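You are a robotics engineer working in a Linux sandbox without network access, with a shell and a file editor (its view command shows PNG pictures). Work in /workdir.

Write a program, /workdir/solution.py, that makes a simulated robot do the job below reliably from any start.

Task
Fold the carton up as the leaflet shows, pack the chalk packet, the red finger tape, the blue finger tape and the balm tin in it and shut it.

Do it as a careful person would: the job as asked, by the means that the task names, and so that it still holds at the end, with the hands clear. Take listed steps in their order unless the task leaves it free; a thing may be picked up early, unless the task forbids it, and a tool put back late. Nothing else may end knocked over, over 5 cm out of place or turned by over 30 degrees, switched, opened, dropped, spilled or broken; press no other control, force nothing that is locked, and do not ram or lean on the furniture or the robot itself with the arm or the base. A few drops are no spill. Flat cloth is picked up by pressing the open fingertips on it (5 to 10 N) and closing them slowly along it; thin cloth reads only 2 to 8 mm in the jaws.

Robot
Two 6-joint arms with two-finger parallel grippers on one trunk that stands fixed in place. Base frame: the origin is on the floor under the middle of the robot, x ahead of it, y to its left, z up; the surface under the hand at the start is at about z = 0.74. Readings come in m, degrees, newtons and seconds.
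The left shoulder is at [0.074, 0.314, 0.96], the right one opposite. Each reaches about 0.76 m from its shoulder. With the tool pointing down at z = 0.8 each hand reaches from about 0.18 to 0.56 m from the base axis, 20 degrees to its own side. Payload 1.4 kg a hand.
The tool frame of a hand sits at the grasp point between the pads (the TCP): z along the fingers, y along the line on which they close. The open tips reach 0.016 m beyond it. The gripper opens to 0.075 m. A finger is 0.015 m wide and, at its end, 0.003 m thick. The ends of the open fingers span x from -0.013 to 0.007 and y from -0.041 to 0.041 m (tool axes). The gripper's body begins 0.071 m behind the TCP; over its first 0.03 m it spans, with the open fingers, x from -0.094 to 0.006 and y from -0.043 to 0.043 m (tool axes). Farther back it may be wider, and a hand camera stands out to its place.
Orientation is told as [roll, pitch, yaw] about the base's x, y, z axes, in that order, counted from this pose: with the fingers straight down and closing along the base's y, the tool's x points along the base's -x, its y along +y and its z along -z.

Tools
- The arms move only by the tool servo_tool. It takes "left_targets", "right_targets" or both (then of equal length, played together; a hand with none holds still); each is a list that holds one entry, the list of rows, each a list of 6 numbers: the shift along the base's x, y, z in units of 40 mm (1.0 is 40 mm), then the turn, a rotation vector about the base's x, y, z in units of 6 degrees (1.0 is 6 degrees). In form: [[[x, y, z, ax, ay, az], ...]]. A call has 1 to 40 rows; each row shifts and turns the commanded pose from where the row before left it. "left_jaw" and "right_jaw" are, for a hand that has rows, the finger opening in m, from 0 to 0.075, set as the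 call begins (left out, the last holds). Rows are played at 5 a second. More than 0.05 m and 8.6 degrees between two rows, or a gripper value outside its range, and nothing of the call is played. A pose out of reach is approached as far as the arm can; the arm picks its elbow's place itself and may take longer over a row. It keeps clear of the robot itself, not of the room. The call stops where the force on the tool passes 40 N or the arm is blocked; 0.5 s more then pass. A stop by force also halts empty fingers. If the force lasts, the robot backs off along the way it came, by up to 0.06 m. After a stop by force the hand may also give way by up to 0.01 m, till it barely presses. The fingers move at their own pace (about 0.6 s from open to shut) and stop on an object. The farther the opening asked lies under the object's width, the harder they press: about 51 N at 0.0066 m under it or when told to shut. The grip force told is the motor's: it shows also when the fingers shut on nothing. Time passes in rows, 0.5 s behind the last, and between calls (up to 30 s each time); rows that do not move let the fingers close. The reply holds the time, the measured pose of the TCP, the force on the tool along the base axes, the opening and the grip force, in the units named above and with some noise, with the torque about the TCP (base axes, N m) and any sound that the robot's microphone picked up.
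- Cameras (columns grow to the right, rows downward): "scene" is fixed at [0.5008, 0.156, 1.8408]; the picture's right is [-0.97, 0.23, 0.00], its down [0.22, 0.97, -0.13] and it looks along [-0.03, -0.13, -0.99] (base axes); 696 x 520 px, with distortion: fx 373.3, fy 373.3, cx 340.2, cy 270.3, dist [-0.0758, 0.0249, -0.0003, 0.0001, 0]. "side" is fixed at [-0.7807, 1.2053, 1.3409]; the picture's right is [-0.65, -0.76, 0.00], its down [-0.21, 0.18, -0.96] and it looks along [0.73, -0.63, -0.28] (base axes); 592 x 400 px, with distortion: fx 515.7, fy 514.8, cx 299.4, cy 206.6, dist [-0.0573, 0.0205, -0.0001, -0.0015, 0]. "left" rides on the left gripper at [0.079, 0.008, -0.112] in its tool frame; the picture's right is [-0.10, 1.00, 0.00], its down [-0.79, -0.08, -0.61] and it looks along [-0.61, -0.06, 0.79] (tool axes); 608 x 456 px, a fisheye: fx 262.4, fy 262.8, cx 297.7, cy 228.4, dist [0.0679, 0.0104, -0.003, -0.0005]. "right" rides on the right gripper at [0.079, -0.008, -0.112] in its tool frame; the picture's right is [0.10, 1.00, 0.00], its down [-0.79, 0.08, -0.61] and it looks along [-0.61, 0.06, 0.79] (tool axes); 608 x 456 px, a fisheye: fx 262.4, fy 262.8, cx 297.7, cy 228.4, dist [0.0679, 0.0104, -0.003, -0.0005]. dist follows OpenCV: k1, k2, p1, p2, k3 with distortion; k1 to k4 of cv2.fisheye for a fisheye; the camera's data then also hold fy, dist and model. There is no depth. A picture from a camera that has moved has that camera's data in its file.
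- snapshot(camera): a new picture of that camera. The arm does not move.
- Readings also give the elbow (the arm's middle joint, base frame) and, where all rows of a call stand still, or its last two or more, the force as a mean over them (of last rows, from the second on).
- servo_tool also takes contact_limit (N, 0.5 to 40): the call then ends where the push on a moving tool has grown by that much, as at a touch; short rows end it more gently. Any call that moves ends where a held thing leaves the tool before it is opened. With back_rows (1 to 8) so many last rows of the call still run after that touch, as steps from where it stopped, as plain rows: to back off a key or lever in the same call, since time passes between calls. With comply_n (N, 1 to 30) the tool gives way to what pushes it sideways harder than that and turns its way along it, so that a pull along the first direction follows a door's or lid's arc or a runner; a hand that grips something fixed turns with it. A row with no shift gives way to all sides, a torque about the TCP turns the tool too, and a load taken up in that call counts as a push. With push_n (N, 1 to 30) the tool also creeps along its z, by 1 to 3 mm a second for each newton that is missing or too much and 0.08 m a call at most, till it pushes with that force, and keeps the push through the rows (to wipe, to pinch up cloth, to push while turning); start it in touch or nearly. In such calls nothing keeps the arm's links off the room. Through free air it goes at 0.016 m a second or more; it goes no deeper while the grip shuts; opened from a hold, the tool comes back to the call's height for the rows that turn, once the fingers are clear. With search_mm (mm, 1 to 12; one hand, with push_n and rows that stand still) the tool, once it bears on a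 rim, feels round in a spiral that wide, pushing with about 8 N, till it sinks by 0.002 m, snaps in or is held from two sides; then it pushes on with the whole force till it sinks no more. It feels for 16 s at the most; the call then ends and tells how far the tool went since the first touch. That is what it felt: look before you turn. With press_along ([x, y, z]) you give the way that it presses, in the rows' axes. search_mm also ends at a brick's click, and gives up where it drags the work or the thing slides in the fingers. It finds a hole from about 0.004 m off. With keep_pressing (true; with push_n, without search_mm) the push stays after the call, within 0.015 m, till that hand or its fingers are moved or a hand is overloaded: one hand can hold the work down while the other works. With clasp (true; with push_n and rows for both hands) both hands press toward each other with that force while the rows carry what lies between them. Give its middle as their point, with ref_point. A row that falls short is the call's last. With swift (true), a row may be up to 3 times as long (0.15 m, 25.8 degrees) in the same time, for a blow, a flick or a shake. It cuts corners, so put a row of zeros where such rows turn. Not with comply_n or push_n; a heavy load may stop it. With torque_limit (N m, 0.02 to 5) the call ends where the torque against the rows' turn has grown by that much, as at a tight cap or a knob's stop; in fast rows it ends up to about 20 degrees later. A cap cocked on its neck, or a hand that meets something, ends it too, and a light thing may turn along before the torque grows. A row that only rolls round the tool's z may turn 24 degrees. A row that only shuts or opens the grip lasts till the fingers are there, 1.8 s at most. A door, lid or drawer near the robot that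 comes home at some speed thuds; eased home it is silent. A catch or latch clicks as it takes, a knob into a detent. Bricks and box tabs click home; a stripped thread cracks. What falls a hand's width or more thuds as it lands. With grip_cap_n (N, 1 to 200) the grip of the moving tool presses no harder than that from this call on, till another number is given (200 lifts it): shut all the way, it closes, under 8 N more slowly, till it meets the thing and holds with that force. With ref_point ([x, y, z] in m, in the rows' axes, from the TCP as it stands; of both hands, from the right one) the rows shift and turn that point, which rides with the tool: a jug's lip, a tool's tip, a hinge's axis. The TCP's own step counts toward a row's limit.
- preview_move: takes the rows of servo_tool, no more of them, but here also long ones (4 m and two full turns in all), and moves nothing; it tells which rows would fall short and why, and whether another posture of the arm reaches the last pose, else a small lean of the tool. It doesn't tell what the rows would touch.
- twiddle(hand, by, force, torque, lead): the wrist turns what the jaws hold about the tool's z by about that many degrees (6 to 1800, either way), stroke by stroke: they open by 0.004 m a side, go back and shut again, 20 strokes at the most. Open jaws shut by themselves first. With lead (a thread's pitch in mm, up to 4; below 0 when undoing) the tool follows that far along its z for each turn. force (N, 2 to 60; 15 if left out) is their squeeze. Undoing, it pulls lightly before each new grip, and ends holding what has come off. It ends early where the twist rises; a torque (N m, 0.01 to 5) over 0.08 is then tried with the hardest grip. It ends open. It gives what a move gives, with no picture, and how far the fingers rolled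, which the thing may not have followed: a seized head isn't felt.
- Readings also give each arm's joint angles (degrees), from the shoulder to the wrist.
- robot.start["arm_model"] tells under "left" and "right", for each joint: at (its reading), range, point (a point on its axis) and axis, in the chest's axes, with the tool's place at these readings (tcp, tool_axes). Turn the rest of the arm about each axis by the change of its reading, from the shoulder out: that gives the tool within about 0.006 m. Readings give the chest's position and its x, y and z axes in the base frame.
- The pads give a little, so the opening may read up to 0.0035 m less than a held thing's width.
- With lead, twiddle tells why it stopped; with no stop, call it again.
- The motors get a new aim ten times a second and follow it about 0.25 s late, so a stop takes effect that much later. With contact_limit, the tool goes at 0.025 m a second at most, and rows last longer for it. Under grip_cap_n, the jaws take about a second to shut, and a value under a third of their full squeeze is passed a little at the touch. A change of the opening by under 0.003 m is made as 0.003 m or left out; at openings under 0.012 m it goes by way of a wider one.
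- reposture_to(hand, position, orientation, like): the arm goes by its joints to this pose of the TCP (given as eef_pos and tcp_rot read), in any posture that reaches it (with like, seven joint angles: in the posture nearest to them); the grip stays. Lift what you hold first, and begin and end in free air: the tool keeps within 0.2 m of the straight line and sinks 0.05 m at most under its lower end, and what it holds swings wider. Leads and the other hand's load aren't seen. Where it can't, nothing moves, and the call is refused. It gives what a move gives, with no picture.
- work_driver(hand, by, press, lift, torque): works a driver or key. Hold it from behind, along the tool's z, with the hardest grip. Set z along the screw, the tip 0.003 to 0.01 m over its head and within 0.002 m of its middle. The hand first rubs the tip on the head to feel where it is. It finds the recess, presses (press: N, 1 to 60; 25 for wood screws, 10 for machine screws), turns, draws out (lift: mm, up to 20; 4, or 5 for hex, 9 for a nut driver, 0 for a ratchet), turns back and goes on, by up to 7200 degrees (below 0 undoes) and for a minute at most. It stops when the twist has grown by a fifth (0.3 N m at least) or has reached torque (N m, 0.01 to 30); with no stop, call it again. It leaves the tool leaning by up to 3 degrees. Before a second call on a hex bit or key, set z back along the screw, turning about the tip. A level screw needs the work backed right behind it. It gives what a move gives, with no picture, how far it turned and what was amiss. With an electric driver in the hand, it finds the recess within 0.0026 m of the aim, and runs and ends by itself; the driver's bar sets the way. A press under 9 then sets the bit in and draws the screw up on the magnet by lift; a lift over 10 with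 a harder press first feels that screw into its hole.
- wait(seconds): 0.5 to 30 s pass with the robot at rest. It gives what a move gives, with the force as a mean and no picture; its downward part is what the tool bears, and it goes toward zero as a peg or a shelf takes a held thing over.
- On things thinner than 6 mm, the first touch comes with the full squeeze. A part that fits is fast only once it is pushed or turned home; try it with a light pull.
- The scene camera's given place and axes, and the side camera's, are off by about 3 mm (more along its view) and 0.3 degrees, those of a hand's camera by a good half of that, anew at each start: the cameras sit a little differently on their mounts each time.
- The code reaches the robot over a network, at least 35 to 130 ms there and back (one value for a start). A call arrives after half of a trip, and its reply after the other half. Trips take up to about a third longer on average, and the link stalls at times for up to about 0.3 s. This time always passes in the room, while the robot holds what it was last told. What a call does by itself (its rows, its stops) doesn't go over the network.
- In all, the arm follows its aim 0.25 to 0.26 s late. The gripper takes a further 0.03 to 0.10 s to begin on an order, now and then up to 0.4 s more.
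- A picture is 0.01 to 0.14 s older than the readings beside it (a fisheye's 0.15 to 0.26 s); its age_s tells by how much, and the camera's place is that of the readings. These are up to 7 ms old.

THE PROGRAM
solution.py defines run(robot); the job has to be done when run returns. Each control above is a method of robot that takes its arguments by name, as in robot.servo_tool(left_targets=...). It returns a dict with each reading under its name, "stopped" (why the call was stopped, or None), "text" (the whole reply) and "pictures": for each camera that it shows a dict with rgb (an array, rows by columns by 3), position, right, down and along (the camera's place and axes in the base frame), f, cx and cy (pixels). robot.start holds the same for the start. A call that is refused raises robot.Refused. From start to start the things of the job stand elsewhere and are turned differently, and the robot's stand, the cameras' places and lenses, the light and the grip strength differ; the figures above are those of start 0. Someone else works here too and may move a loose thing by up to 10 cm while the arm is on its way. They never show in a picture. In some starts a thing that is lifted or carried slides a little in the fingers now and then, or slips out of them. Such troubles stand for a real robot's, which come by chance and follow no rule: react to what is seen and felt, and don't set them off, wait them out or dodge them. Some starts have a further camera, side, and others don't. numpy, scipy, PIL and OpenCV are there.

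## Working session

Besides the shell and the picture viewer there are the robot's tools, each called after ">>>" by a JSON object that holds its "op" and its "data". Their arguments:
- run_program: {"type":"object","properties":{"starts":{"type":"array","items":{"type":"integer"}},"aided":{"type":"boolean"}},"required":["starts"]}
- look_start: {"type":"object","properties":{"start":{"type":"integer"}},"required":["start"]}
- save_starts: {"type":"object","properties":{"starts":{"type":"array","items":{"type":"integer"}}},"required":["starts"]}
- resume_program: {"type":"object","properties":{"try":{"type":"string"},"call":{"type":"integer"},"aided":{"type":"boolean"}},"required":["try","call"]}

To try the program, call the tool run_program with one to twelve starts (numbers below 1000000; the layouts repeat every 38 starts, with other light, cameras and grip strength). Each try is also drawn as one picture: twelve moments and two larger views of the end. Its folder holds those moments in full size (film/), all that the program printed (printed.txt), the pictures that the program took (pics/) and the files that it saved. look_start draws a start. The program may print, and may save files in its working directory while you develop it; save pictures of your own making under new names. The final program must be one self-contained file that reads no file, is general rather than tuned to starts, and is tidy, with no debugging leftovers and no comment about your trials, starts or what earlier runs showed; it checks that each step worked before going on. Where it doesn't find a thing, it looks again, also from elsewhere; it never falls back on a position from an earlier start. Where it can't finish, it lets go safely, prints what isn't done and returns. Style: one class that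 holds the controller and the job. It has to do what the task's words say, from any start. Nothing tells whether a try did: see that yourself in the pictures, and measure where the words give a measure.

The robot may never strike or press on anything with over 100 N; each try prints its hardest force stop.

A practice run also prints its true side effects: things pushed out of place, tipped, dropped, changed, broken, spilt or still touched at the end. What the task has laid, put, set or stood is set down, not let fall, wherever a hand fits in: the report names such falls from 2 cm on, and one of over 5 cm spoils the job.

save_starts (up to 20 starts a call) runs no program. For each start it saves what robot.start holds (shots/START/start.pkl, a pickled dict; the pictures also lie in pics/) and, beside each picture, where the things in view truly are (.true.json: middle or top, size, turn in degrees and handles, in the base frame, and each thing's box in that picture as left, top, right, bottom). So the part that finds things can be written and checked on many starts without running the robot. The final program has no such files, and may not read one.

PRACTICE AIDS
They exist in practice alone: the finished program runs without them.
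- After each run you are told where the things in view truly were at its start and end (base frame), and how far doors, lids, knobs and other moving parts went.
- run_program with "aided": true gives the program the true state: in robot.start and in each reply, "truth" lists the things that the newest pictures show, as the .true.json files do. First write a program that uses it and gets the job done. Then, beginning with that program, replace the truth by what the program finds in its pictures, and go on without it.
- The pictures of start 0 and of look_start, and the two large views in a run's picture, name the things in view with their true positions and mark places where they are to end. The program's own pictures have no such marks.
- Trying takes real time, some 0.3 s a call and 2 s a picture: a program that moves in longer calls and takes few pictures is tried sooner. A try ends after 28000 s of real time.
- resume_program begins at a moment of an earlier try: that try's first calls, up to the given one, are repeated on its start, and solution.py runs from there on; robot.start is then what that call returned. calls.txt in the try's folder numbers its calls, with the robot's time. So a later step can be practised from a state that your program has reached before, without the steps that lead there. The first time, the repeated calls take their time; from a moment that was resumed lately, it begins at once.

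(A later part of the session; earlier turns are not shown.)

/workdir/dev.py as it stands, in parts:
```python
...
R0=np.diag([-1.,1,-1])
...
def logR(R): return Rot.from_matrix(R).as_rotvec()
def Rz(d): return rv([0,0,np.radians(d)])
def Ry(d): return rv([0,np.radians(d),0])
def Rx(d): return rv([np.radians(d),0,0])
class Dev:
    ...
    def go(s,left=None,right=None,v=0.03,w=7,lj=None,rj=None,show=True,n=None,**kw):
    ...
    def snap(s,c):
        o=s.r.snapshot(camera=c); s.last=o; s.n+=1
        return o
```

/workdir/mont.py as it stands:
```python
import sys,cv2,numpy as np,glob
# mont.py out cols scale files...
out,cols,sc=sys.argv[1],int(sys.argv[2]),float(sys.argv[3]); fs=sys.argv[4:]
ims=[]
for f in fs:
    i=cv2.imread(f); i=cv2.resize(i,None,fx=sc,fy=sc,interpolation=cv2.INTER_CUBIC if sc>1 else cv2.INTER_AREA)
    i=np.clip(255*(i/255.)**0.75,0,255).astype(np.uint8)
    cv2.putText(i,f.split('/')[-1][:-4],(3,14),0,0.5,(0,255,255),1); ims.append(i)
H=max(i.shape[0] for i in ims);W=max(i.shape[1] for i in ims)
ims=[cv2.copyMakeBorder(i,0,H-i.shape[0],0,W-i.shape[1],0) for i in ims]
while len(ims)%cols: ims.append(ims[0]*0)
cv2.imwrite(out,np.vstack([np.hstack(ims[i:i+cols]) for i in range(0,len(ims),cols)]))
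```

View /workdir/m1.png

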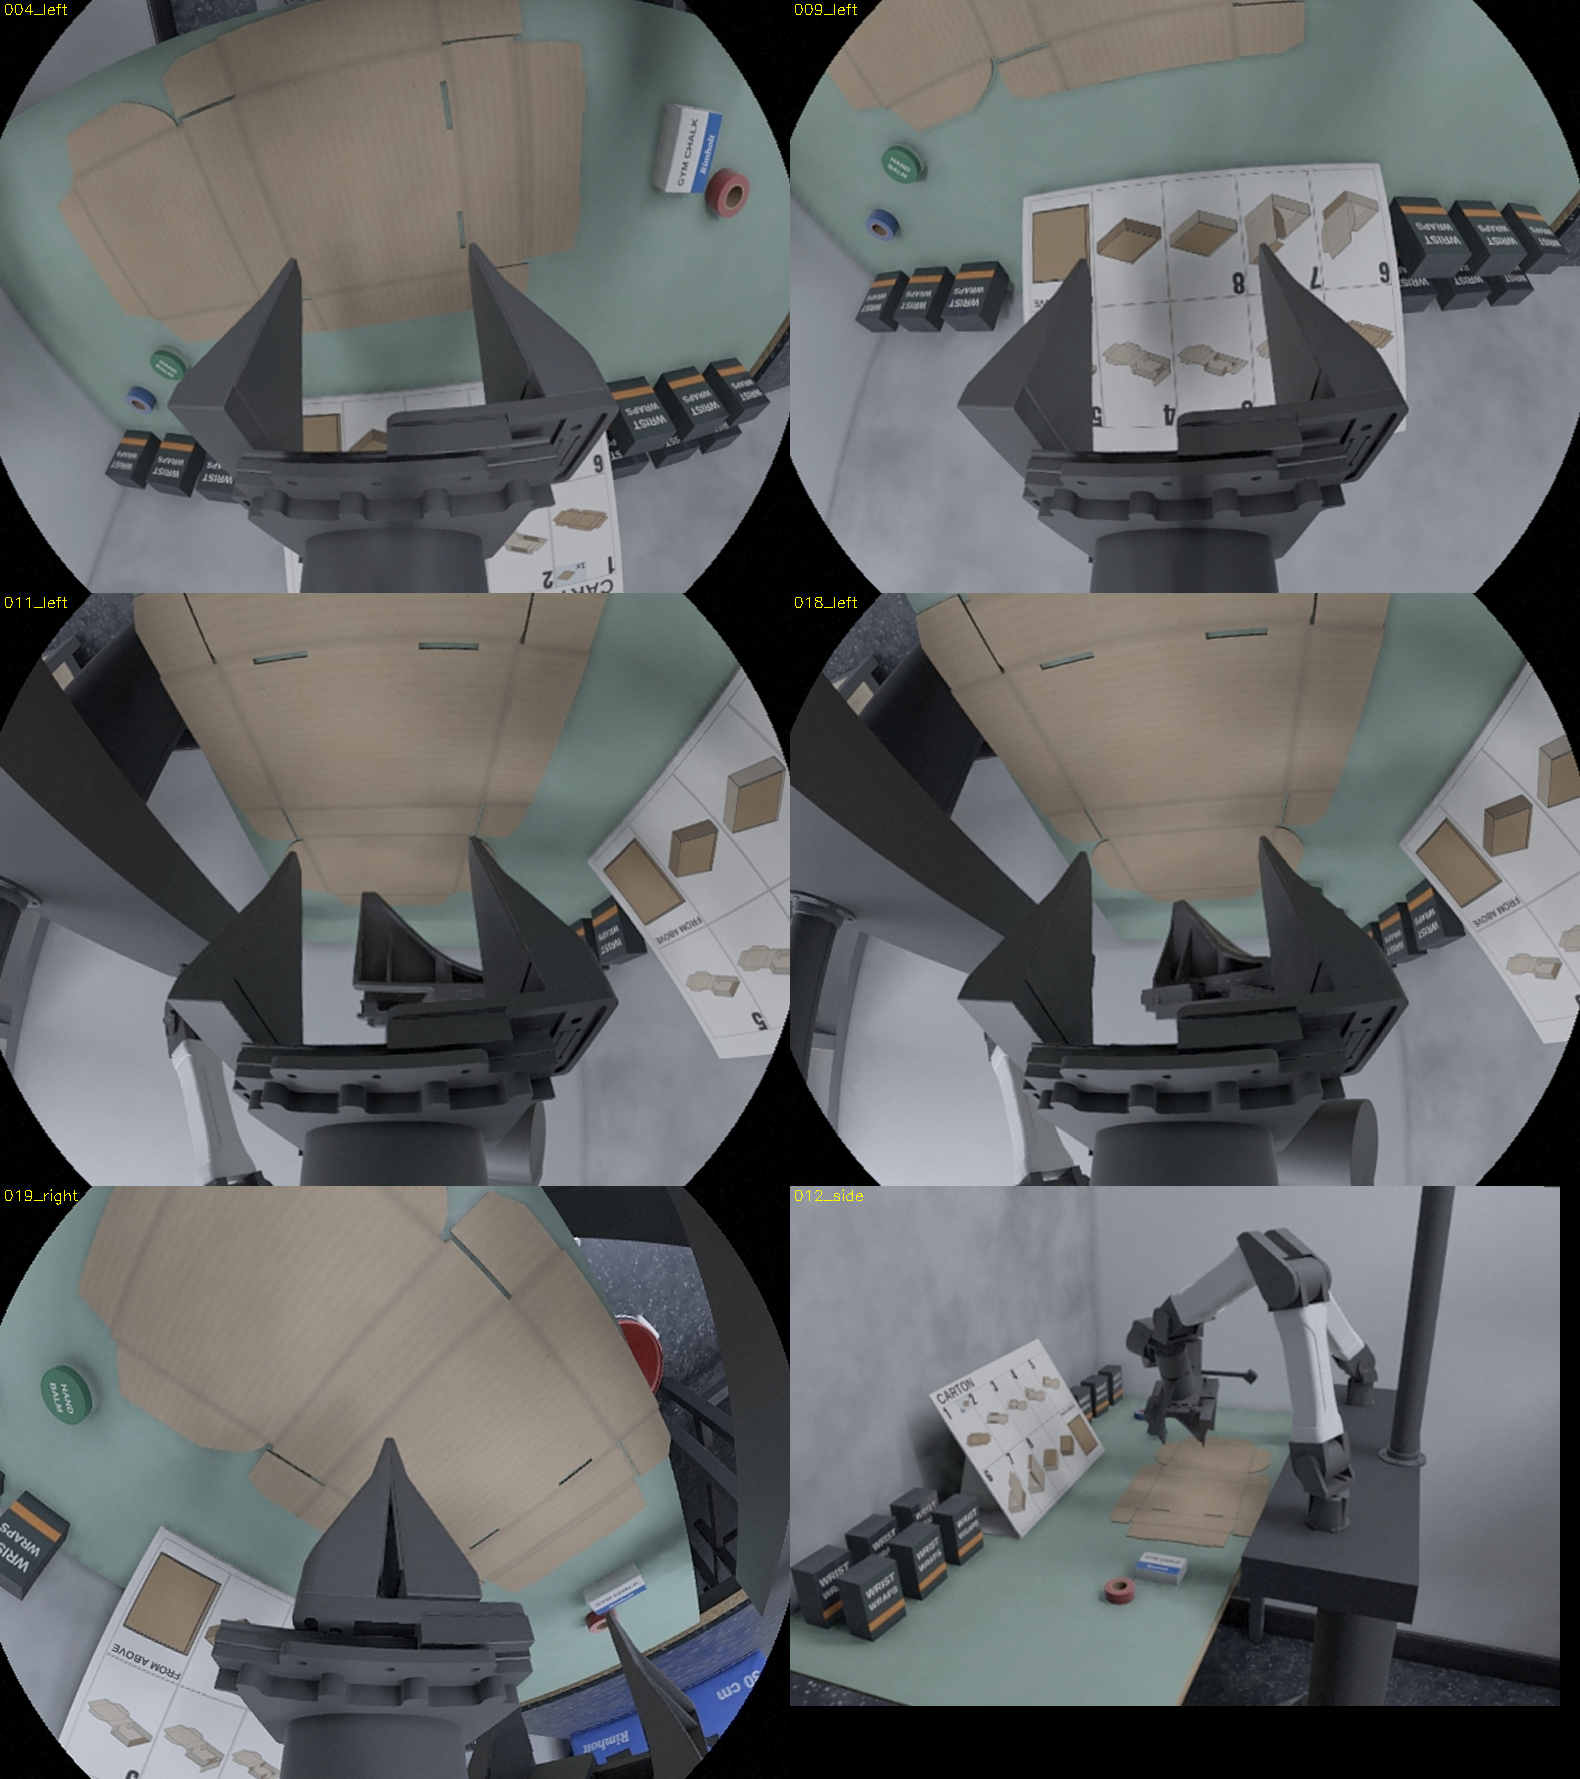

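```bash
cd /workdir; cat > cam.py <<'E'
import numpy as np, cv2, json
class Cam:
    def __init__(s,d,rgb=None):
        s.p=np.array(d['position'],float); M=np.array([d['right'],d['down'],d['along']],float).T
        u,_,v=np.linalg.svd(M); s.R=u@v
        s.f=np.array([d['f'],d.get('fy',d['f'])]); s.c=np.array([d['cx'],d['cy']]); s.k=np.array(d.get('dist',[0]*5),float); s.fish=d.get('model')=='fisheye'
        s.rgb=d['rgb'] if rgb is None else rgb
    def proj(s,P):
        q=(np.asarray(P,float)-s.p)@s.R; k=s.k
        if s.fish:
            r=np.hypot(q[...,0],q[...,1])+1e-12; t=np.arctan2(r,q[...,2]); t2=t*t
            xy=q[...,:2]*(t*(1+t2*(k[0]+t2*(k[1]+t2*(k[2]+t2*k[3]))))/r)[...,None]
        else:
            x,y=q[...,0]/q[...,2],q[...,1]/q[...,2]; r2=x*x+y*y; g=1+r2*(k[0]+r2*(k[1]+r2*k[4]))
            xy=np.stack([x*g+2*k[2]*x*y+k[3]*(r2+2*x*x),y*g+k[2]*(r2+2*y*y)+2*k[3]*x*y],-1)
        return xy*s.f+s.c
    def ray(s,uv):
        uv=np.asarray(uv,float); K=np.array([[s.f[0],0,s.c[0]],[0,s.f[1],s.c[1]],[0,0,1]])
        if s.fish:
            xy=(uv-s.c)/s.f; r=np.linalg.norm(xy,axis=-1)+1e-12; t=r.copy(); k=s.k
            for _ in range(15): t2=t*t; t=r/(1+t2*(k[0]+t2*(k[1]+t2*(k[2]+t2*k[3]))))
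            d=np.concatenate([xy*(np.sin(t)/r)[...,None],np.cos(t)[...,None]],-1)
        else:
            xy=cv2.undistortPoints(uv.reshape(-1,1,2),K,s.k).reshape(uv.shape); d=np.concatenate([xy,np.ones(xy.shape[:-1]+(1,))],-1); d/=np.linalg.norm(d,axis=-1,keepdims=True)
        return d@s.R.T
    def hit(s,uv,z):
        d=s.ray(uv); return s.p+d*((z-s.p[2])/d[...,2])[...,None]
    def sample(s,P,img=None):
        uv=s.proj(P).astype(np.float32); return cv2.remap(s.rgb if img is None else img,uv[...,0],uv[...,1],cv2.INTER_CUBIC)
def load(path):
    return Cam(json.load(open(path+'.json')),cv2.imread(path+'.png')[...,::-1].copy())
E
cat > ortho.py <<'E'
from cam import *
import sys
# average rectified scene views, aligned by ECC
res=0.0005
xs=np.arange(-0.17,0.17,res); ys=np.arange(-0.21,0.35,res)
Y,X=np.meshgrid(ys,xs)
def rect(c,cen,yaw,z=0.743):
    a=np.radians(yaw); P=np.stack([cen[0]+X*np.cos(a)-Y*np.sin(a),cen[1]+X*np.sin(a)+Y*np.cos(a),X*0+z],-1); return c.sample(P)
ims=[]
for s in [2,3,5,8]:
    c=load(f'shots/{s}/pics/000_scene'); t=[t for t in json.load(open(f'shots/{s}/pics/000_scene.true.json'))['things'] if t['name']=='carton'][0]
    ims.append(rect(c,t['centre'],t['yaw']))
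c=load('runs/003_start23/pics/004_left'); ims.append(rect(c,[0.348,0.058],-174))
c=load('runs/003_start23/pics/002_scene'); ims.append(rect(c,[0.348,0.058],-174))
o=[]
for i in [ims[1],ims[4]]:
    i=i[...,::-1].copy()
    for x in np.arange(-0.15,0.16,0.05): cv2.line(i,(0,int((x+0.17)/res)),(2000,int((x+0.17)/res)),(255,255,0),1)
    for y in np.arange(-0.2,0.35,0.05): cv2.line(i,(int((y+0.21)/res),0),(int((y+0.21)/res),2000),(255,255,0),1)
    o.append(i)
cv2.imwrite('m1.png',np.vstack(o))
E
python3 ortho.py
```

```text
(no output)
```

View /workdir/m1.png

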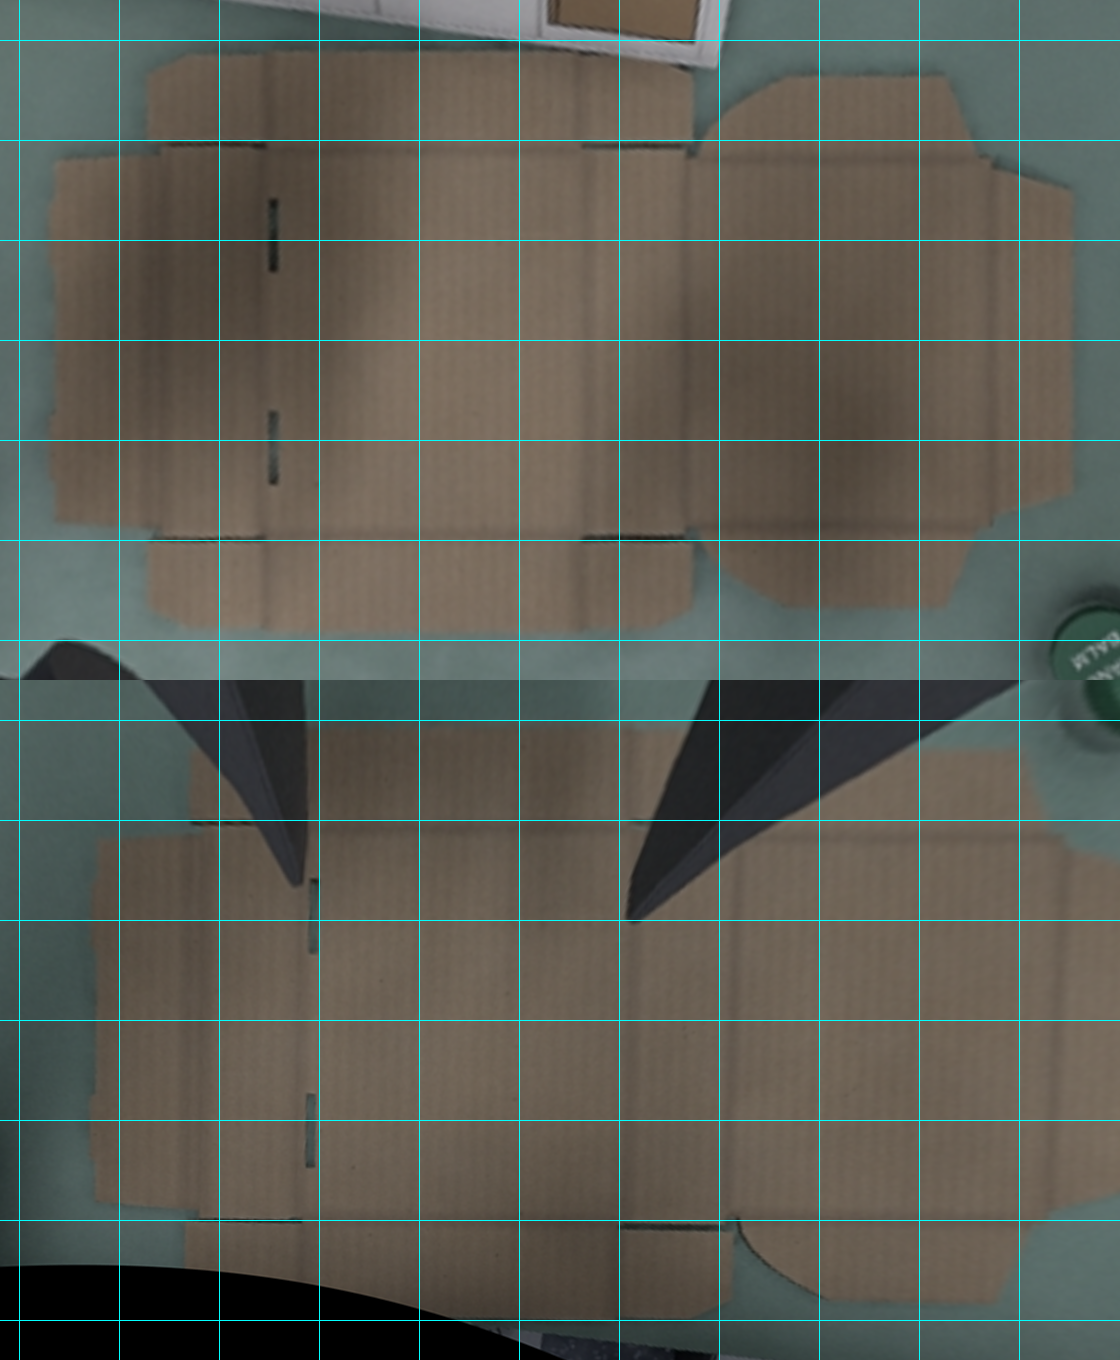

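```bash
cd /workdir
cat > fit0.py <<'E'
from cam import *
from scipy.spatial.transform import Rotation as Rot
from scipy.ndimage import map_coordinates
HALF=np.array([(0,-.184),(.034,-.184),(.038,-.1865),(.068,-.1865),(.072,-.184),(.091,-.184),(.094,-.1374),(.095,-.1310),(.0985,-.1310),(.0985,-.1375),(.1325,-.1375),(.143,-.1165),(.1457,-.078),(.1457,.078),(.143,.118),(.1325,.1345),(.0985,.1345),(.093,.136),(.107,.144),(.121,.160),(.1327,.181),(.1327,.261),(.093,.276),(.092,.2835),(.087,.285),(.076,.325),(0,.325)])
def outline(H=HALF): return np.vstack([H,(H*[-1,1])[-2:0:-1]])
def samples(O,step=0.004):
    P=[];N=[];I=[]
    for i,(a,b) in enumerate(zip(O,np.roll(O,-1,0))):
        L=np.linalg.norm(b-a); n=int(L/step)
        if n<2: continue
        t=(np.arange(n)+.5)/n; P.append(a+t[:,None]*(b-a)); N+= [[(b-a)[1]/L,-(b-a)[0]/L]]*n; I+=[i]*n
    return np.vstack(P),np.array(N),np.array(I)
def feat(rgb,s=0.8):
    f=cv2.GaussianBlur(rgb.astype(np.float32),(0,0),s)+4
    return (f[...,0]-f[...,1])/(f[...,0]+f[...,1])
def place(P,pose,z=0.743):
    a=pose[2]; return np.stack([pose[0]+P[...,0]*np.cos(a)-P[...,1]*np.sin(a),pose[1]+P[...,0]*np.sin(a)+P[...,1]*np.cos(a),P[...,0]*0+z],-1)
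def coarse(c,pose,rng=0.05,ang=8):
    res=0.003; F=feat(c.rgb); xs=np.arange(-0.16-rng,0.16+rng,res); ys=np.arange(-0.2-rng,0.34+rng,res); X,Y=np.meshgrid(xs,ys)
    n=int(rng/res); T=np.zeros((X.shape[0]-2*n,X.shape[1]-2*n),np.uint8)
    cv2.fillPoly(T,[((outline()-[xs[n],ys[n]])/res).round().astype(np.int32)],1); T=np.where(T>0,1,-1*cv2.dilate(T,np.ones((9,9))).astype(float)).astype(np.float32)
    best=None
    for a in np.arange(-ang,ang+.1,1.):
        p=np.array(pose)+[0,0,np.radians(a)]; I=np.clip(c.sample(place(np.stack([X,Y],-1),p),F),-.04,.04)
        S=cv2.matchTemplate(I,T,cv2.TM_CCORR); _,m,_,l=cv2.minMaxLoc(S)
        if best is None or m>best[0]: best=(m,np.r_[place((np.array(l)-n)*res,p)[:2],p[2]])
    return best[1]
def edges(c,F,P,N,rng,valid=None):
    u=c.proj(P); n=c.proj(P+N*1e-3)-u; T=np.cross([0,0,1],N); t=c.proj(P+T*1e-3)-u; t/=np.linalg.norm(t,axis=1,keepdims=True)
    m=np.stack([t[:,1],-t[:,0]],1); m*=np.sign((m*n).sum(1))[:,None]
    s=np.arange(-rng-3,rng+3.01,.5); U=u[:,None]+s[None,:,None]*m[:,None]
    V=np.mean([map_coordinates(F,[(U+k*t[:,None])[...,1],(U+k*t[:,None])[...,0]],order=1,cval=np.nan) for k in(-1,0,1)],0)
    g=np.nan_to_num(V[:,4:-8]-V[:,8:-4]); ins=V[:,:-12]; out=V[:,12:]
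    g=g*(ins>0.025)*(out<-0.02); k=g.argmax(1); ii=np.arange(len(k)); kk=np.clip(k,1,g.shape[1]-2)
    g0=np.nan_to_num(V[:,4:-8]-V[:,8:-4]); a,b,cc=g0[ii,kk-1],g0[ii,kk],g0[ii,kk+1]; off=np.clip(.5*(a-cc)/(a-2*b+cc-1e-9),-1,1)
    d=s[6:-6][kk]+off*.5; ok=(g[ii,k]>0.03)&(k==kk)
    return u+d[:,None]*m,m,ok
def fitcam(c,pose,O=None):
    # moves camera c so that the blank at pose fits
    q=coarse(c,pose); a=pose[2]-q[2]; Rr=Rot.from_rotvec([0,0,a]).as_matrix()
    c.p=Rr@(c.p-[q[0],q[1],0])+[pose[0],pose[1],0]; c.R=Rr@c.R
    P2,N2,I=samples(outline() if O is None else O); P=place(P2,pose,0.7425); N=place(N2,[0,0,pose[2]],0); F=feat(c.rgb)
    for rng in(16,12,8,5,3,3):
        e,m,ok=edges(c,F,P,N,rng)
        for it in range(4):
            r=((c.proj(P)-e)*m).sum(1); J=[]; p0,R0=c.p,c.R
            for k in range(6):
                d=np.zeros(6); d[k]=1e-5; c.p=p0+d[:3]; c.R=Rot.from_rotvec(d[3:]).as_matrix()@R0
                J.append((((c.proj(P)-e)*m).sum(1)-r)/1e-5)
            J=np.array(J).T; w=ok/(1+(r/(rng/5))**2); H=J.T@(J*w[:,None]); d=-np.linalg.solve(H+np.diag([1e4]*3+[1e2]*3),J.T@(w*r))
            c.p=p0+d[:3]; c.R=Rot.from_rotvec(d[3:]).as_matrix()@R0
    return dict(n=ok.sum(),rms=np.sqrt((w*r*r).sum()/w.sum()),e=e,ok=ok,r=r,I=I,P=P,H=H,m=m,N=N)
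def draw(c,res):
    im=cv2.resize(c.rgb[...,::-1],None,fx=2,fy=2)
    for u in c.proj(res['P']): cv2.circle(im,tuple(((u+.25)*2).round().astype(int)),1,(0,255,255),-1)
    for u in res['e'][res['ok']]: cv2.circle(im,tuple(((u+.25)*2).round().astype(int)),1,(0,0,255),-1)
    return im
if __name__=='__main__':
    np.set_printoptions(precision=2,suppress=True)
    pose=[0.348,0.058,np.radians(-174)]; o=[]
    for n in ['004_left','011_left','019_right','002_scene']:
        c=load('runs/003_start23/pics/'+n); p0,R0=c.p,c.R; r=fitcam(c,pose)
        print(n,r['n'],r['rms'],(c.p-p0)*1e3,np.degrees(Rot.from_matrix(c.R@R0.T).as_rotvec())); o.append(draw(c,r))
    cv2.imwrite('m1.png',np.vstack([o[0][:600],o[2][:700]]))
E
python3 fit0.py
```

```text
004_left 288 0.2602780964825888 [ 6.79 11.14 -0.12] [1.58 1.34 1.07]
011_left 215 0.36396380276948814 [ 0.7   4.69 -2.26] [1.58 3.04 4.54]
019_right 233 0.35381728207378915 [ 3.65 -4.32 -1.56] [0.08 0.57 1.26]
002_scene 334 0.23003064970760664 [-2.87 -3.54 -6.43] [-0.18 -0.28  0.3 ]
```

View /workdir/m1.png

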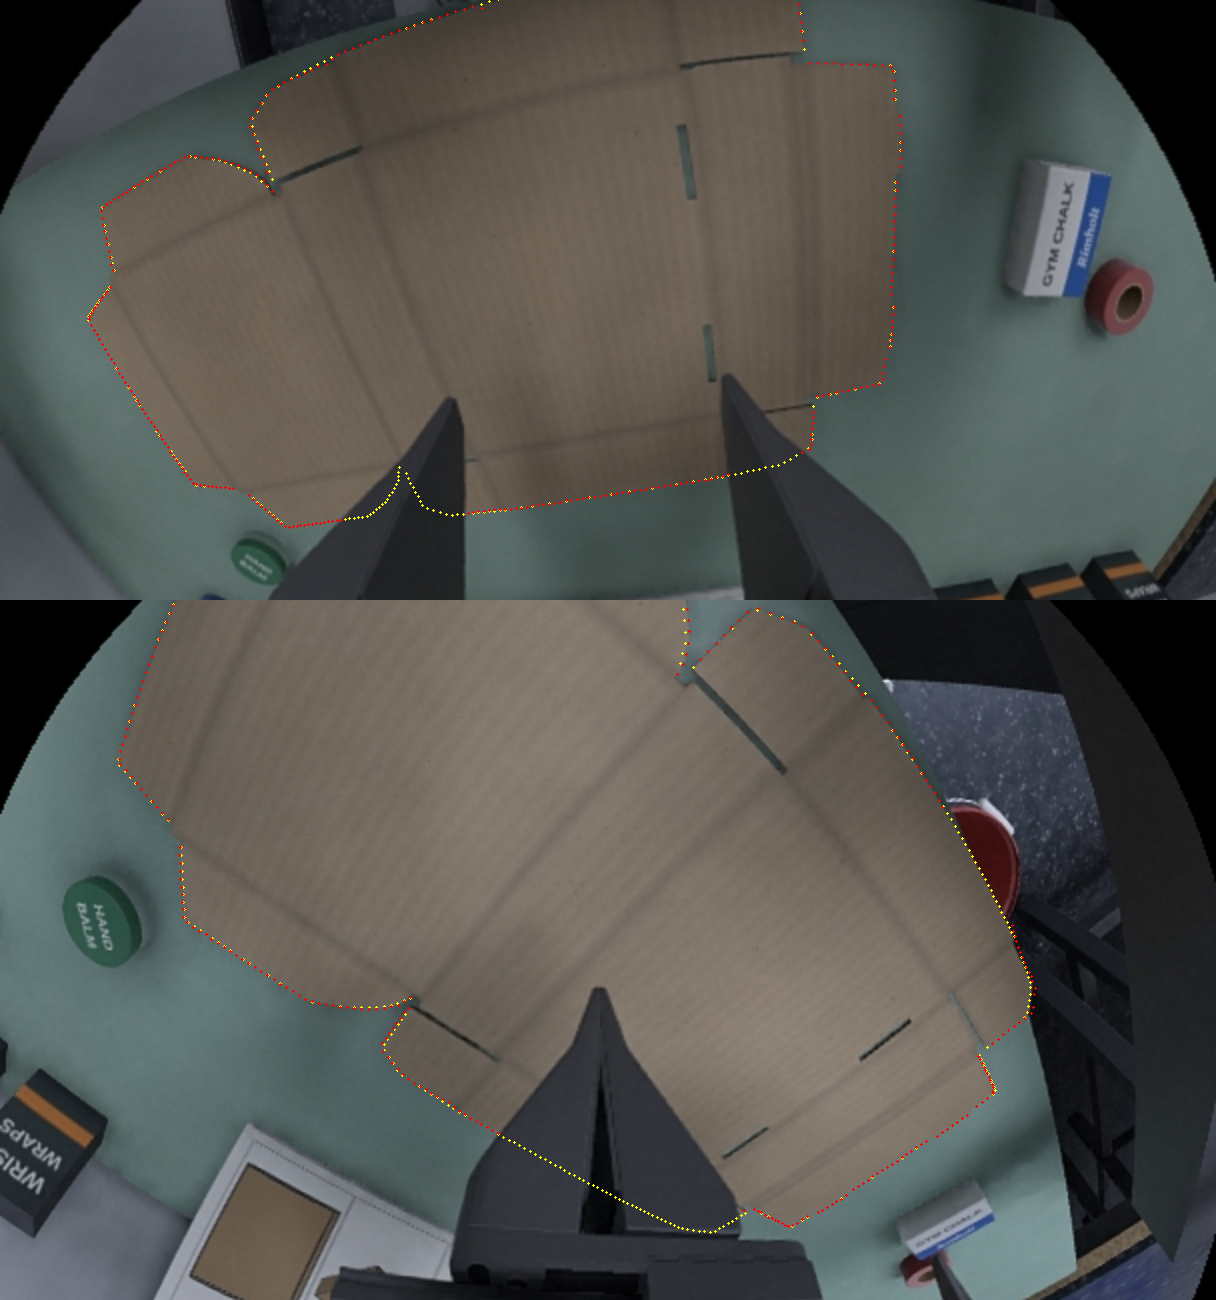

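```bash
cd /workdir; cat > kin.py <<'E'
from dev import *
J6=[0,1,3,4,5,6]
class Arm:
    def __init__(s,start,h):
        m=start['arm_model'][h]; o=np.array(start['chest position']); A=np.array(start['chest axes']).T
        s.q0=np.radians(np.array(m['at'])[J6]); s.lim=np.radians(np.array(m['range'])[J6])
        s.pt=np.array(m['point'])[J6]@A.T+o; s.ax=np.array(m['axis'])[J6]@A.T; s.ax/=np.linalg.norm(s.ax,axis=1,keepdims=True)
        s.p0=A@np.array(m['tcp'])+o; u,_,v=np.linalg.svd(A@np.array(m['tool_axes']).T); s.R0=u@v
    def fk(s,q,full=False):
        R=np.eye(3); t=np.zeros(3); P=[];A=[]
        Rs=Rot.from_rotvec(s.ax*(q-s.q0)[:,None]).as_matrix()
        for i in range(6):
            P.append(R@s.pt[i]+t); A.append(R@s.ax[i]); t=t+R@(s.pt[i]-Rs[i]@s.pt[i]); R=R@Rs[i]
        p=R@s.p0+t; R=R@s.R0
        if not full: return p,R
        P=np.array(P);A=np.array(A); return p,R,np.vstack([np.cross(A,p-P).T,A.T]),P,A
    def ik(s,p,R,q,n=60):
        q=q.copy()
        for i in range(n):
            a,B,J,_,_=s.fk(q,True); e=np.r_[p-a,0.2*logR(R@B.T)]; J[3:]*=.2
            if np.linalg.norm(e)<1e-4: break
            d=np.linalg.solve(J.T@J+1e-5*np.eye(6),J.T@e); d*=min(1,.4/np.abs(d).max()); q=np.clip(q+d,s.lim[:,0],s.lim[:,1])
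        return q,np.linalg.norm(e)
def qof(o,h): return np.radians(np.array(o[h+'_joint angles'])[J6])
E
cat > solution.py <<'E'
import sys; sys.path.insert(0,'/workdir')
from kin import *
def run(robot):
    d=Dev(robot); rng=np.random.default_rng(1)
    c=[t for t in robot.start['truth'] if t['name']=='carton'][0]; print(c)
    d.go(left=([0.25,0.40,0.95],R0),right=([0.25,-0.40,0.95],R0))
    log=[]; cc=np.array(c['centre'])
    for h,sg in(('left',1),('right',-1)):
        arm=Arm(robot.start,h); k=0
        while k<22:
            p=np.array([cc[0]+rng.uniform(-.08,.08),cc[1]-0.05+rng.uniform(-.1,.1),rng.uniform(.80,.90)])
            base=np.array([.06,.3*sg]); az=np.degrees(np.arctan2(*(p[:2]-base)[::-1]))
            R=Rz(az)@Ry(rng.uniform(-45,10))@Rx(rng.uniform(-30,30))@Rz(rng.uniform(-100,100))@R0
            q,e=arm.ik(p,R,qof(d.o,h))
            if e>1e-3 or (np.minimum(q-arm.lim[:,0],arm.lim[:,1]-q)<.1).any() or (R@[.079,0,-.112])[2]+p[2]<.87: continue
            d.go(**{h:(p,R)}); d.go(**{h:(p,R)},show=False); o=d.o; s=d.snap(h)['pictures'][h]; k+=1
            log.append(dict(h=h,o={a:b for a,b in o.items() if a not in('truth','pictures')},pic=s,cmd=(p,R)))
        d.go(**{h:([0.25,0.40*sg,0.95],R0)})
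    pickle.dump(dict(log=log,c=c,start={a:b for a,b in robot.start.items() if a!='pictures'}),open('cal.pkl','wb'))
E
```

```text
(no output)
```

>>> {"op": "run_program", "data": {"starts": [23,24], "aided": true}}

```text
start 23: the program ran to its end; ended at 158 s after 135 calls; force stops 0; side effects: none; picture: runs/004_start23/film.png
truly, at the start (base frame, m): carton middle [0.348, 0.058, 0.741], turned -174.0 degrees; chalk packet middle [0.317, 0.348, 0.752], turned -179.0 degrees; carton inside top [0.348, 0.057, 0.743], turned -174.0 degrees; finger tape middle [0.357, 0.425, 0.75], turned -7.0 degrees; finger tape middle [0.62, -0.343, 0.75], turned 4.0 degrees; balm tin middle [0.534, -0.228, 0.75], turned 34.0 degrees; carton inner wall middle [0.332, 0.219, 0.741], turned to -0.0 degrees (shut 90.0, open 0.0); carton wall top middle [0.335, 0.192, 0.741], turned to -0.0 degrees (shut 90.0, open 0.0); carton front wall middle [0.338, 0.164, 0.741], turned to -0.0 degrees (shut 90.0, open 0.0); carton left front ear middle [0.458, 0.177, 0.741], turned to -0.0 degrees (shut 90.0, open 0.0); carton right back ear middle [0.238, -0.059, 0.741], turned to 0.0 degrees (shut 90.0, open 0.0); carton right front ear middle [0.217, 0.153, 0.741], turned to -0.0 degrees (shut 90.0, open 0.0); carton right lid wing middle [0.259, -0.162, 0.741], turned to 0.0 degrees (shut 90.0, open 0.0); carton back wall middle [0.359, -0.047, 0.741], turned to -0.0 degrees (shut 90.0, open 0.0); carton right side middle [0.228, 0.046, 0.741], turned to 0.0 degrees (shut 90.0, open 0.0); carton lid middle [0.369, -0.148, 0.741], turned to 0.0 degrees (shut 90.0, open 0.0)
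truly, at the end (base frame, m): carton middle [0.348, 0.058, 0.741], turned -174.0 degrees; chalk packet middle [0.317, 0.348, 0.752], turned -179.0 degrees; carton inside top [0.348, 0.057, 0.743], turned -174.0 degrees; finger tape middle [0.357, 0.425, 0.75], turned -7.0 degrees; finger tape middle [0.62, -0.343, 0.75], turned 4.0 degrees; balm tin middle [0.534, -0.228, 0.75], turned 34.0 degrees; carton lid flap middle [0.378, -0.244, 0.741], turned to 0.0 degrees (shut 90.0, open 0.0); carton right lid wing middle [0.259, -0.162, 0.741], turned to 0.0 degrees (shut 90.0, open 0.0); carton inner wall middle [0.332, 0.219, 0.741], turned to -0.0 degrees (shut 90.0, open 0.0); carton wall top middle [0.335, 0.192, 0.741], turned to -0.0 degrees (shut 90.0, open 0.0); carton right front ear middle [0.217, 0.153, 0.741], turned to -0.0 degrees (shut 90.0, open 0.0); carton lid middle [0.369, -0.148, 0.741], turned to 0.0 degrees (shut 90.0, open 0.0); carton front wall middle [0.338, 0.164, 0.741], turned to -0.0 degrees (shut 90.0, open 0.0); carton right back ear middle [0.238, -0.059, 0.741], turned to 0.0 degrees (shut 90.0, open 0.0); carton left front ear middle [0.458, 0.177, 0.741], turned to -0.0 degrees (shut 90.0, open 0.0); carton left lid wing middle [0.479, -0.14, 0.741], turned to 0.0 degrees (shut 90.0, open 0.0)
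truly, parts that move: carton inner wall turns from 90 (shut) to 0 (open) degrees: -0 at the start, -0 to -0 on the way, -0 at the end; carton wall top turns from 90 (shut) to 0 (open) degrees: -0 at the start, -0 to -0 on the way, -0 at the end; carton front wall turns from 90 (shut) to 0 (open) degrees: -0 at the start, -0 to -0 on the way, -0 at the end; carton left front ear turns from 90 (shut) to 0 (open) degrees: -0 at the start, -0 to -0 on the way, -0 at the end; carton right back ear turns from 90 (shut) to 0 (open) degrees: 0 at the start, 0 to 0 on the way, 0 at the end; carton right front ear turns from 90 (shut) to 0 (open) degrees: -0 at the start, -0 to -0 on the way, -0 at the end; carton right lid wing turns from 90 (shut) to 0 (open) degrees: 0 at the start, 0 to 0 on the way, 0 at the end; carton back wall turns from 90 (shut) to 0 (open) degrees: -0 at the start, -0 to -0 on the way, -0 at the end
9] w 0.0749 None
right t 99.4 p [0.2509 0.146  0.8622] err mm [-49.3  40.4 -13.6] deg [ 17.   35.4 -49.5] F [1.9, 2.9, -0.4] w 0.0749 None
right t 101.8 p [0.2852 0.0549 0.8013] err mm [-43.8  46.1  -0.4] deg [  5.   32.4 -55.5] F [-0.2, -0.5, 1.1] w 0.0749 None
right t 104.9 p [0.341  0.0524 0.8244] err mm [-46.7  55.8   3.5] deg [ 37.3 -22.6 -50.4] F [-1.8, -3.0, -0.2] w 0.0749 None
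right t 108.4 p [0.3881 0.0075 0.8859] err mm [-39.7  47.1   1. ] deg [  8.7  34.6 -56.3] F [-3.5, -0.8, -0.8] w 0.0749 None
right t 111.1 p [0.2748 0.1052 0.8052] err mm [-51.2  45.    2.6] deg [ 30.1  25.8 -49.8] F [0.3, 2.3, 0.1] w 0.0749 None
right t 113.6 p [0.2514 0.0032 0.8513] err mm [-37.   50.7  -4.9] deg [  9.2  43.6 -49.6] F [1.6, 2.1, -0.5] w 0.0749 None
right t 117.1 p [0.3512 0.0952 0.8608] err mm [-54.6  40.7   0.6] deg [ 23.8  32.  -49.2] F [-2.6, -1.4, 1.3] w 0.0749 None
right t 121.0 p [0.2353 0.1539 0.8627] err mm [-44.7  53.3   8.7] deg [  5.8  22.5 -63.8] F [-2.2, -4.5, -0.2] w 0.0749 None
right t 124.2 p [ 0.2209 -0.0102  0.8622] err mm [-52.5  44.4  -5.3] deg [ 13.5  10.1 -66.1] F [1.0, 3.4, -0.9] w 0.0749 None
right t 129.5 p [0.2421 0.0439 0.8199] err mm [-50.6  33.8   5.5] deg [ 22.6  -6.7 -31.3] F [0.7, 1.6, 0.6] w 0.0749 None
right t 131.8 p [0.2379 0.0139 0.812 ] err mm [-49.   33.8   2.6] deg [ 26.1   1.  -31.7] F [1.3, 3.7, -1.2] w 0.0749 None
right t 134.3 p [ 0.2605 -0.0139  0.858 ] err mm [-53.6  58.6 -16.1] deg [  8.  -13.9 -16.4] F [2.3, 2.7, -0.4] w 0.0749 None
right t 135.9 p [ 0.2544 -0.0123  0.8555] err mm [-48.2  -3.2   9.2] deg [ 28.6 -12.2 -18. ] F [-1.8, -3.1, -1.2] w 0.0749 None
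right t 138.8 p [ 0.3625 -0.0798  0.8136] err mm [-37.7  -0.2   4.3] deg [ 16.9  12.  -28.7] F [-2.7, -0.8, 1.0] w 0.0749 None
right t 141.3 p [ 0.2358 -0.0158  0.8411] err mm [-53.3  -1.1   7.2] deg [ 27.6  -2.1 -18. ] F [0.8, 1.9, 0.2] w 0.0749 None
right t 144.1 p [0.3609 0.0228 0.8054] err mm [-55.4  -9.7  -6.3] deg [30.5  3.3 -9. ] F [-1.0, -0.3, 1.8] w 0.0749 None
right t 149.2 p [0.3348 0.0326 0.8187] err mm [-34.3   1.3  15.5] deg [-15.5  36.9 -50. ] F [-6.3, -5.0, 0.5] w 0.0749 None
right t 152.3 p [0.3294 0.0395 0.8131] err mm [-45.8  -7.1  -3.3] deg [ 34.3  37.7 -38.1] F [1.8, 2.9, -0.1] w 0.0749 None
right t 157.6 p [ 0.2235 -0.3509  0.9433] err mm [-26.5  49.1  -6.7] deg [ 20.2 -14.3 -43.9] F [0.9, -1.2, 1.3] w 0.0749 stopped in row 20 (right hand): the arm was blocked (forearm on something outside); the commanded pose is now the measured one

start 24: the program ran to its end; ended at 166 s after 135 calls; force stops 0; side effects: none; picture: runs/004_start24/film.png
truly, at the start (base frame, m): carton middle [0.333, 0.1, 0.741], turned -179.0 degrees; chalk packet middle [0.382, 0.35, 0.752], turned -148.0 degrees; carton inside top [0.333, 0.098, 0.743], turned -179.0 degrees; finger tape middle [0.49, 0.451, 0.75], turned -66.0 degrees; finger tape middle [0.413, -0.399, 0.75], turned 1.0 degrees; balm tin middle [0.432, -0.286, 0.75], turned 71.0 degrees; carton lid middle [0.336, -0.108, 0.741], turned to 0.0 degrees (shut 90.0, open 0.0); carton back wall middle [0.334, -0.007, 0.741], turned to -0.0 degrees (shut 90.0, open 0.0); carton right lid wing middle [0.225, -0.112, 0.741], turned to 0.0 degrees (shut 90.0, open 0.0); carton lid flap middle [0.337, -0.204, 0.741], turned to 0.0 degrees (shut 90.0, open 0.0); carton left lid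 wing middle [0.447, -0.109, 0.741], turned to 0.0 degrees (shut 90.0, open 0.0); carton right back ear middle [0.213, -0.008, 0.741], turned to 0.0 degrees (shut 90.0, open 0.0); carton wall top middle [0.331, 0.234, 0.741], turned to -0.0 degrees (shut 90.0, open 0.0); carton front wall middle [0.331, 0.206, 0.741], turned to -0.0 degrees (shut 90.0, open 0.0); carton inner wall middle [0.331, 0.261, 0.741], turned to -0.0 degrees (shut 90.0, open 0.0); carton left back ear middle [0.455, -0.004, 0.741], turned to 0.0 degrees (shut 90.0, open 0.0)
truly, at the end (base frame, m): carton middle [0.333, 0.1, 0.741], turned -179.0 degrees; chalk packet middle [0.382, 0.35, 0.752], turned -148.0 degrees; carton inside top [0.333, 0.098, 0.743], turned -179.0 degrees; finger tape middle [0.49, 0.451, 0.75], turned -66.0 degrees; finger tape middle [0.413, -0.399, 0.75], turned 1.0 degrees; balm tin middle [0.432, -0.286, 0.75], turned 71.0 degrees; carton inner wall middle [0.331, 0.261, 0.741], turned to -0.0 degrees (shut 90.0, open 0.0); carton wall top middle [0.331, 0.234, 0.741], turned to -0.0 degrees (shut 90.0, open 0.0); carton right front ear middle [0.21, 0.205, 0.741], turned to -0.0 degrees (shut 90.0, open 0.0); carton front wall middle [0.331, 0.206, 0.741], turned to -0.0 degrees (shut 90.0, open 0.0); carton lid flap middle [0.337, -0.204, 0.741], turned to 0.0 degrees (shut 90.0, open 0.0); carton left front ear middle [0.452, 0.209, 0.741], turned to -0.0 degrees (shut 90.0, open 0.0); carton right lid wing middle [0.225, -0.112, 0.741], turned to 0.0 degrees (shut 90.0, open 0.0); carton lid middle [0.336, -0.108, 0.741], turned to 0.0 degrees (shut 90.0, open 0.0); carton right side middle [0.212, 0.098, 0.741], turned to 0.0 degrees (shut 90.0, open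 0.0); carton left lid wing middle [0.447, -0.109, 0.741], turned to 0.0 degrees (shut 90.0, open 0.0)
truly, parts that move: carton lid turns from 90 (shut) to 0 (open) degrees: 0 at the start, 0 to 0 on the way, 0 at the end; carton back wall turns from 90 (shut) to 0 (open) degrees: -0 at the start, -0 to -0 on the way, -0 at the end; carton right lid wing turns from 90 (shut) to 0 (open) degrees: 0 at the start, 0 to 0 on the way, 0 at the end; carton lid flap turns from 90 (shut) to 0 (open) degrees: 0 at the start, 0 to 0 on the way, 0 at the end; carton left lid wing turns from 90 (shut) to 0 (open) degrees: 0 at the start, 0 to 0 on the way, 0 at the end; carton right back ear turns from 90 (shut) to 0 (open) degrees: 0 at the start, 0 to 0 on the way, 0 at the end; carton wall top turns from 90 (shut) to 0 (open) degrees: -0 at the start, -0 to -0 on the way, -0 at the end; carton front wall turns from 90 (shut) to 0 (open) degrees: -0 at the start, -0 to -0 on the way, -0 at the end
224 0.8134] err mm [-2.6 -6.1 -9.8] deg [-1.3  1.2 -2.9] F [1.6, 3.1, -1.7] w 0.075 None
right t 95.2 p [0.3482 0.0884 0.8386] err mm [ -4.8  -0.3 -13.6] deg [-2.2  1.6  1.2] F [1.2, 3.1, -0.5] w 0.075 None
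right t 99.7 p [0.2873 0.1457 0.8739] err mm [ 2.1 -1.9 -1.9] deg [-1.3 -1.7  2.5] F [0.1, 1.5, 0.5] w 0.075 None
right t 102.3 p [0.3221 0.0476 0.8066] err mm [ 8.1 -3.2  4.9] deg [-0.6 -2.3  0.6] F [0.5, 0.2, 1.7] w 0.075 None
right t 105.5 p [0.4092 0.0049 0.8825] err mm [-3.6  2.5 -2.4] deg [ 0.2  0.8 -0.7] F [-4.1, -1.8, -2.0] w 0.075 None
right t 108.2 p [0.3098 0.1067 0.815 ] err mm [-1.2  4.5 12.4] deg [1.2 0.8 3.1] F [-1.0, -0.3, 2.4] w 0.075 None
right t 110.7 p [ 0.2818 -0.0018  0.8523] err mm [ 8.4  3.7 -3.9] deg [-1.1 -1.  -3.3] F [2.1, 2.7, 0.3] w 0.075 None
right t 114.5 p [0.3899 0.0947 0.8648] err mm [-0.9 -1.8  4.6] deg [ 0.5 -2.6  2.6] F [-4.3, -2.4, -0.1] w 0.075 None
right t 120.4 p [ 0.2576 -0.0177  0.8573] err mm [ -0.8  -5.1 -10.2] deg [-0.6  2.2 -2. ] F [1.3, 3.1, -2.4] w 0.075 None
right t 126.5 p [0.2768 0.0469 0.8096] err mm [-0.9 -5.2 -4.8] deg [-2.1  0.   2.8] F [1.0, 2.9, -0.3] w 0.075 None
right t 131.7 p [ 0.2678 -0.0045  0.8104] err mm [ 7.4 10.5 -8.8] deg [  6.1   2.3 -37.6] F [1.7, 3.3, -1.8] w 0.075 None
right t 137.2 p [0.2782 0.0398 0.8112] err mm [ 6.3 17.7  1.8] deg [  9.1   3.2 -32.5] F [-0.6, -0.8, 0.6] w 0.075 None
right t 140.5 p [ 0.3084 -0.0118  0.8637] err mm [  9.3  18.7 -10.4] deg [  0.3   9.  -31.6] F [2.2, 3.0, -0.4] w 0.075 None
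right t 142.2 p [ 0.3048 -0.0112  0.8639] err mm [ 17.2 -44.1  17.6] deg [ 21.5   9.9 -37.2] F [0.0, 0.7, -0.8] w 0.075 None
right t 145.3 p [ 0.3909 -0.0718  0.8348] err mm [  5.7 -34.2  25.5] deg [ -9.5  22.5 -41.6] F [-6.0, -1.1, 0.5] w 0.075 None
right t 148.2 p [ 0.2739 -0.0079  0.8548] err mm [ -0.2 -35.2  20.9] deg [ 13.4  12.2 -43.4] F [1.9, 0.5, -0.6] w 0.075 None
right t 151.2 p [0.4059 0.0382 0.838 ] err mm [  4.6 -36.3  26.3] deg [ 29.4  28.8 -22.7] F [0.3, 0.8, 2.4] w 0.075 None
right t 155.8 p [0.2996 0.0288 0.886 ] err mm [  2.3 -31.3  30.3] deg [ -3.6  20.6 -45.5] F [-3.5, -4.4, -0.7] w 0.075 None
right t 158.3 p [0.4074 0.0012 0.8988] err mm [ -0.3 -40.4  15.1] deg [  9.1  32.3 -34.6] F [4.1, 3.5, 0.8] w 0.075 None
right t 161.0 p [ 0.3752 -0.0213  0.8807] err mm [ 22.9 -21.3  40.8] deg [ -8.7   1.4 -45.8] F [-5.4, -3.7, -2.0] w 0.075 None
right t 165.5 p [ 0.2709 -0.3922  0.9785] err mm [20.9  7.8 28.5] deg [  2.5   5.2 -41.3] F [1.6, 8.6, -2.9] w 0.075 None
```

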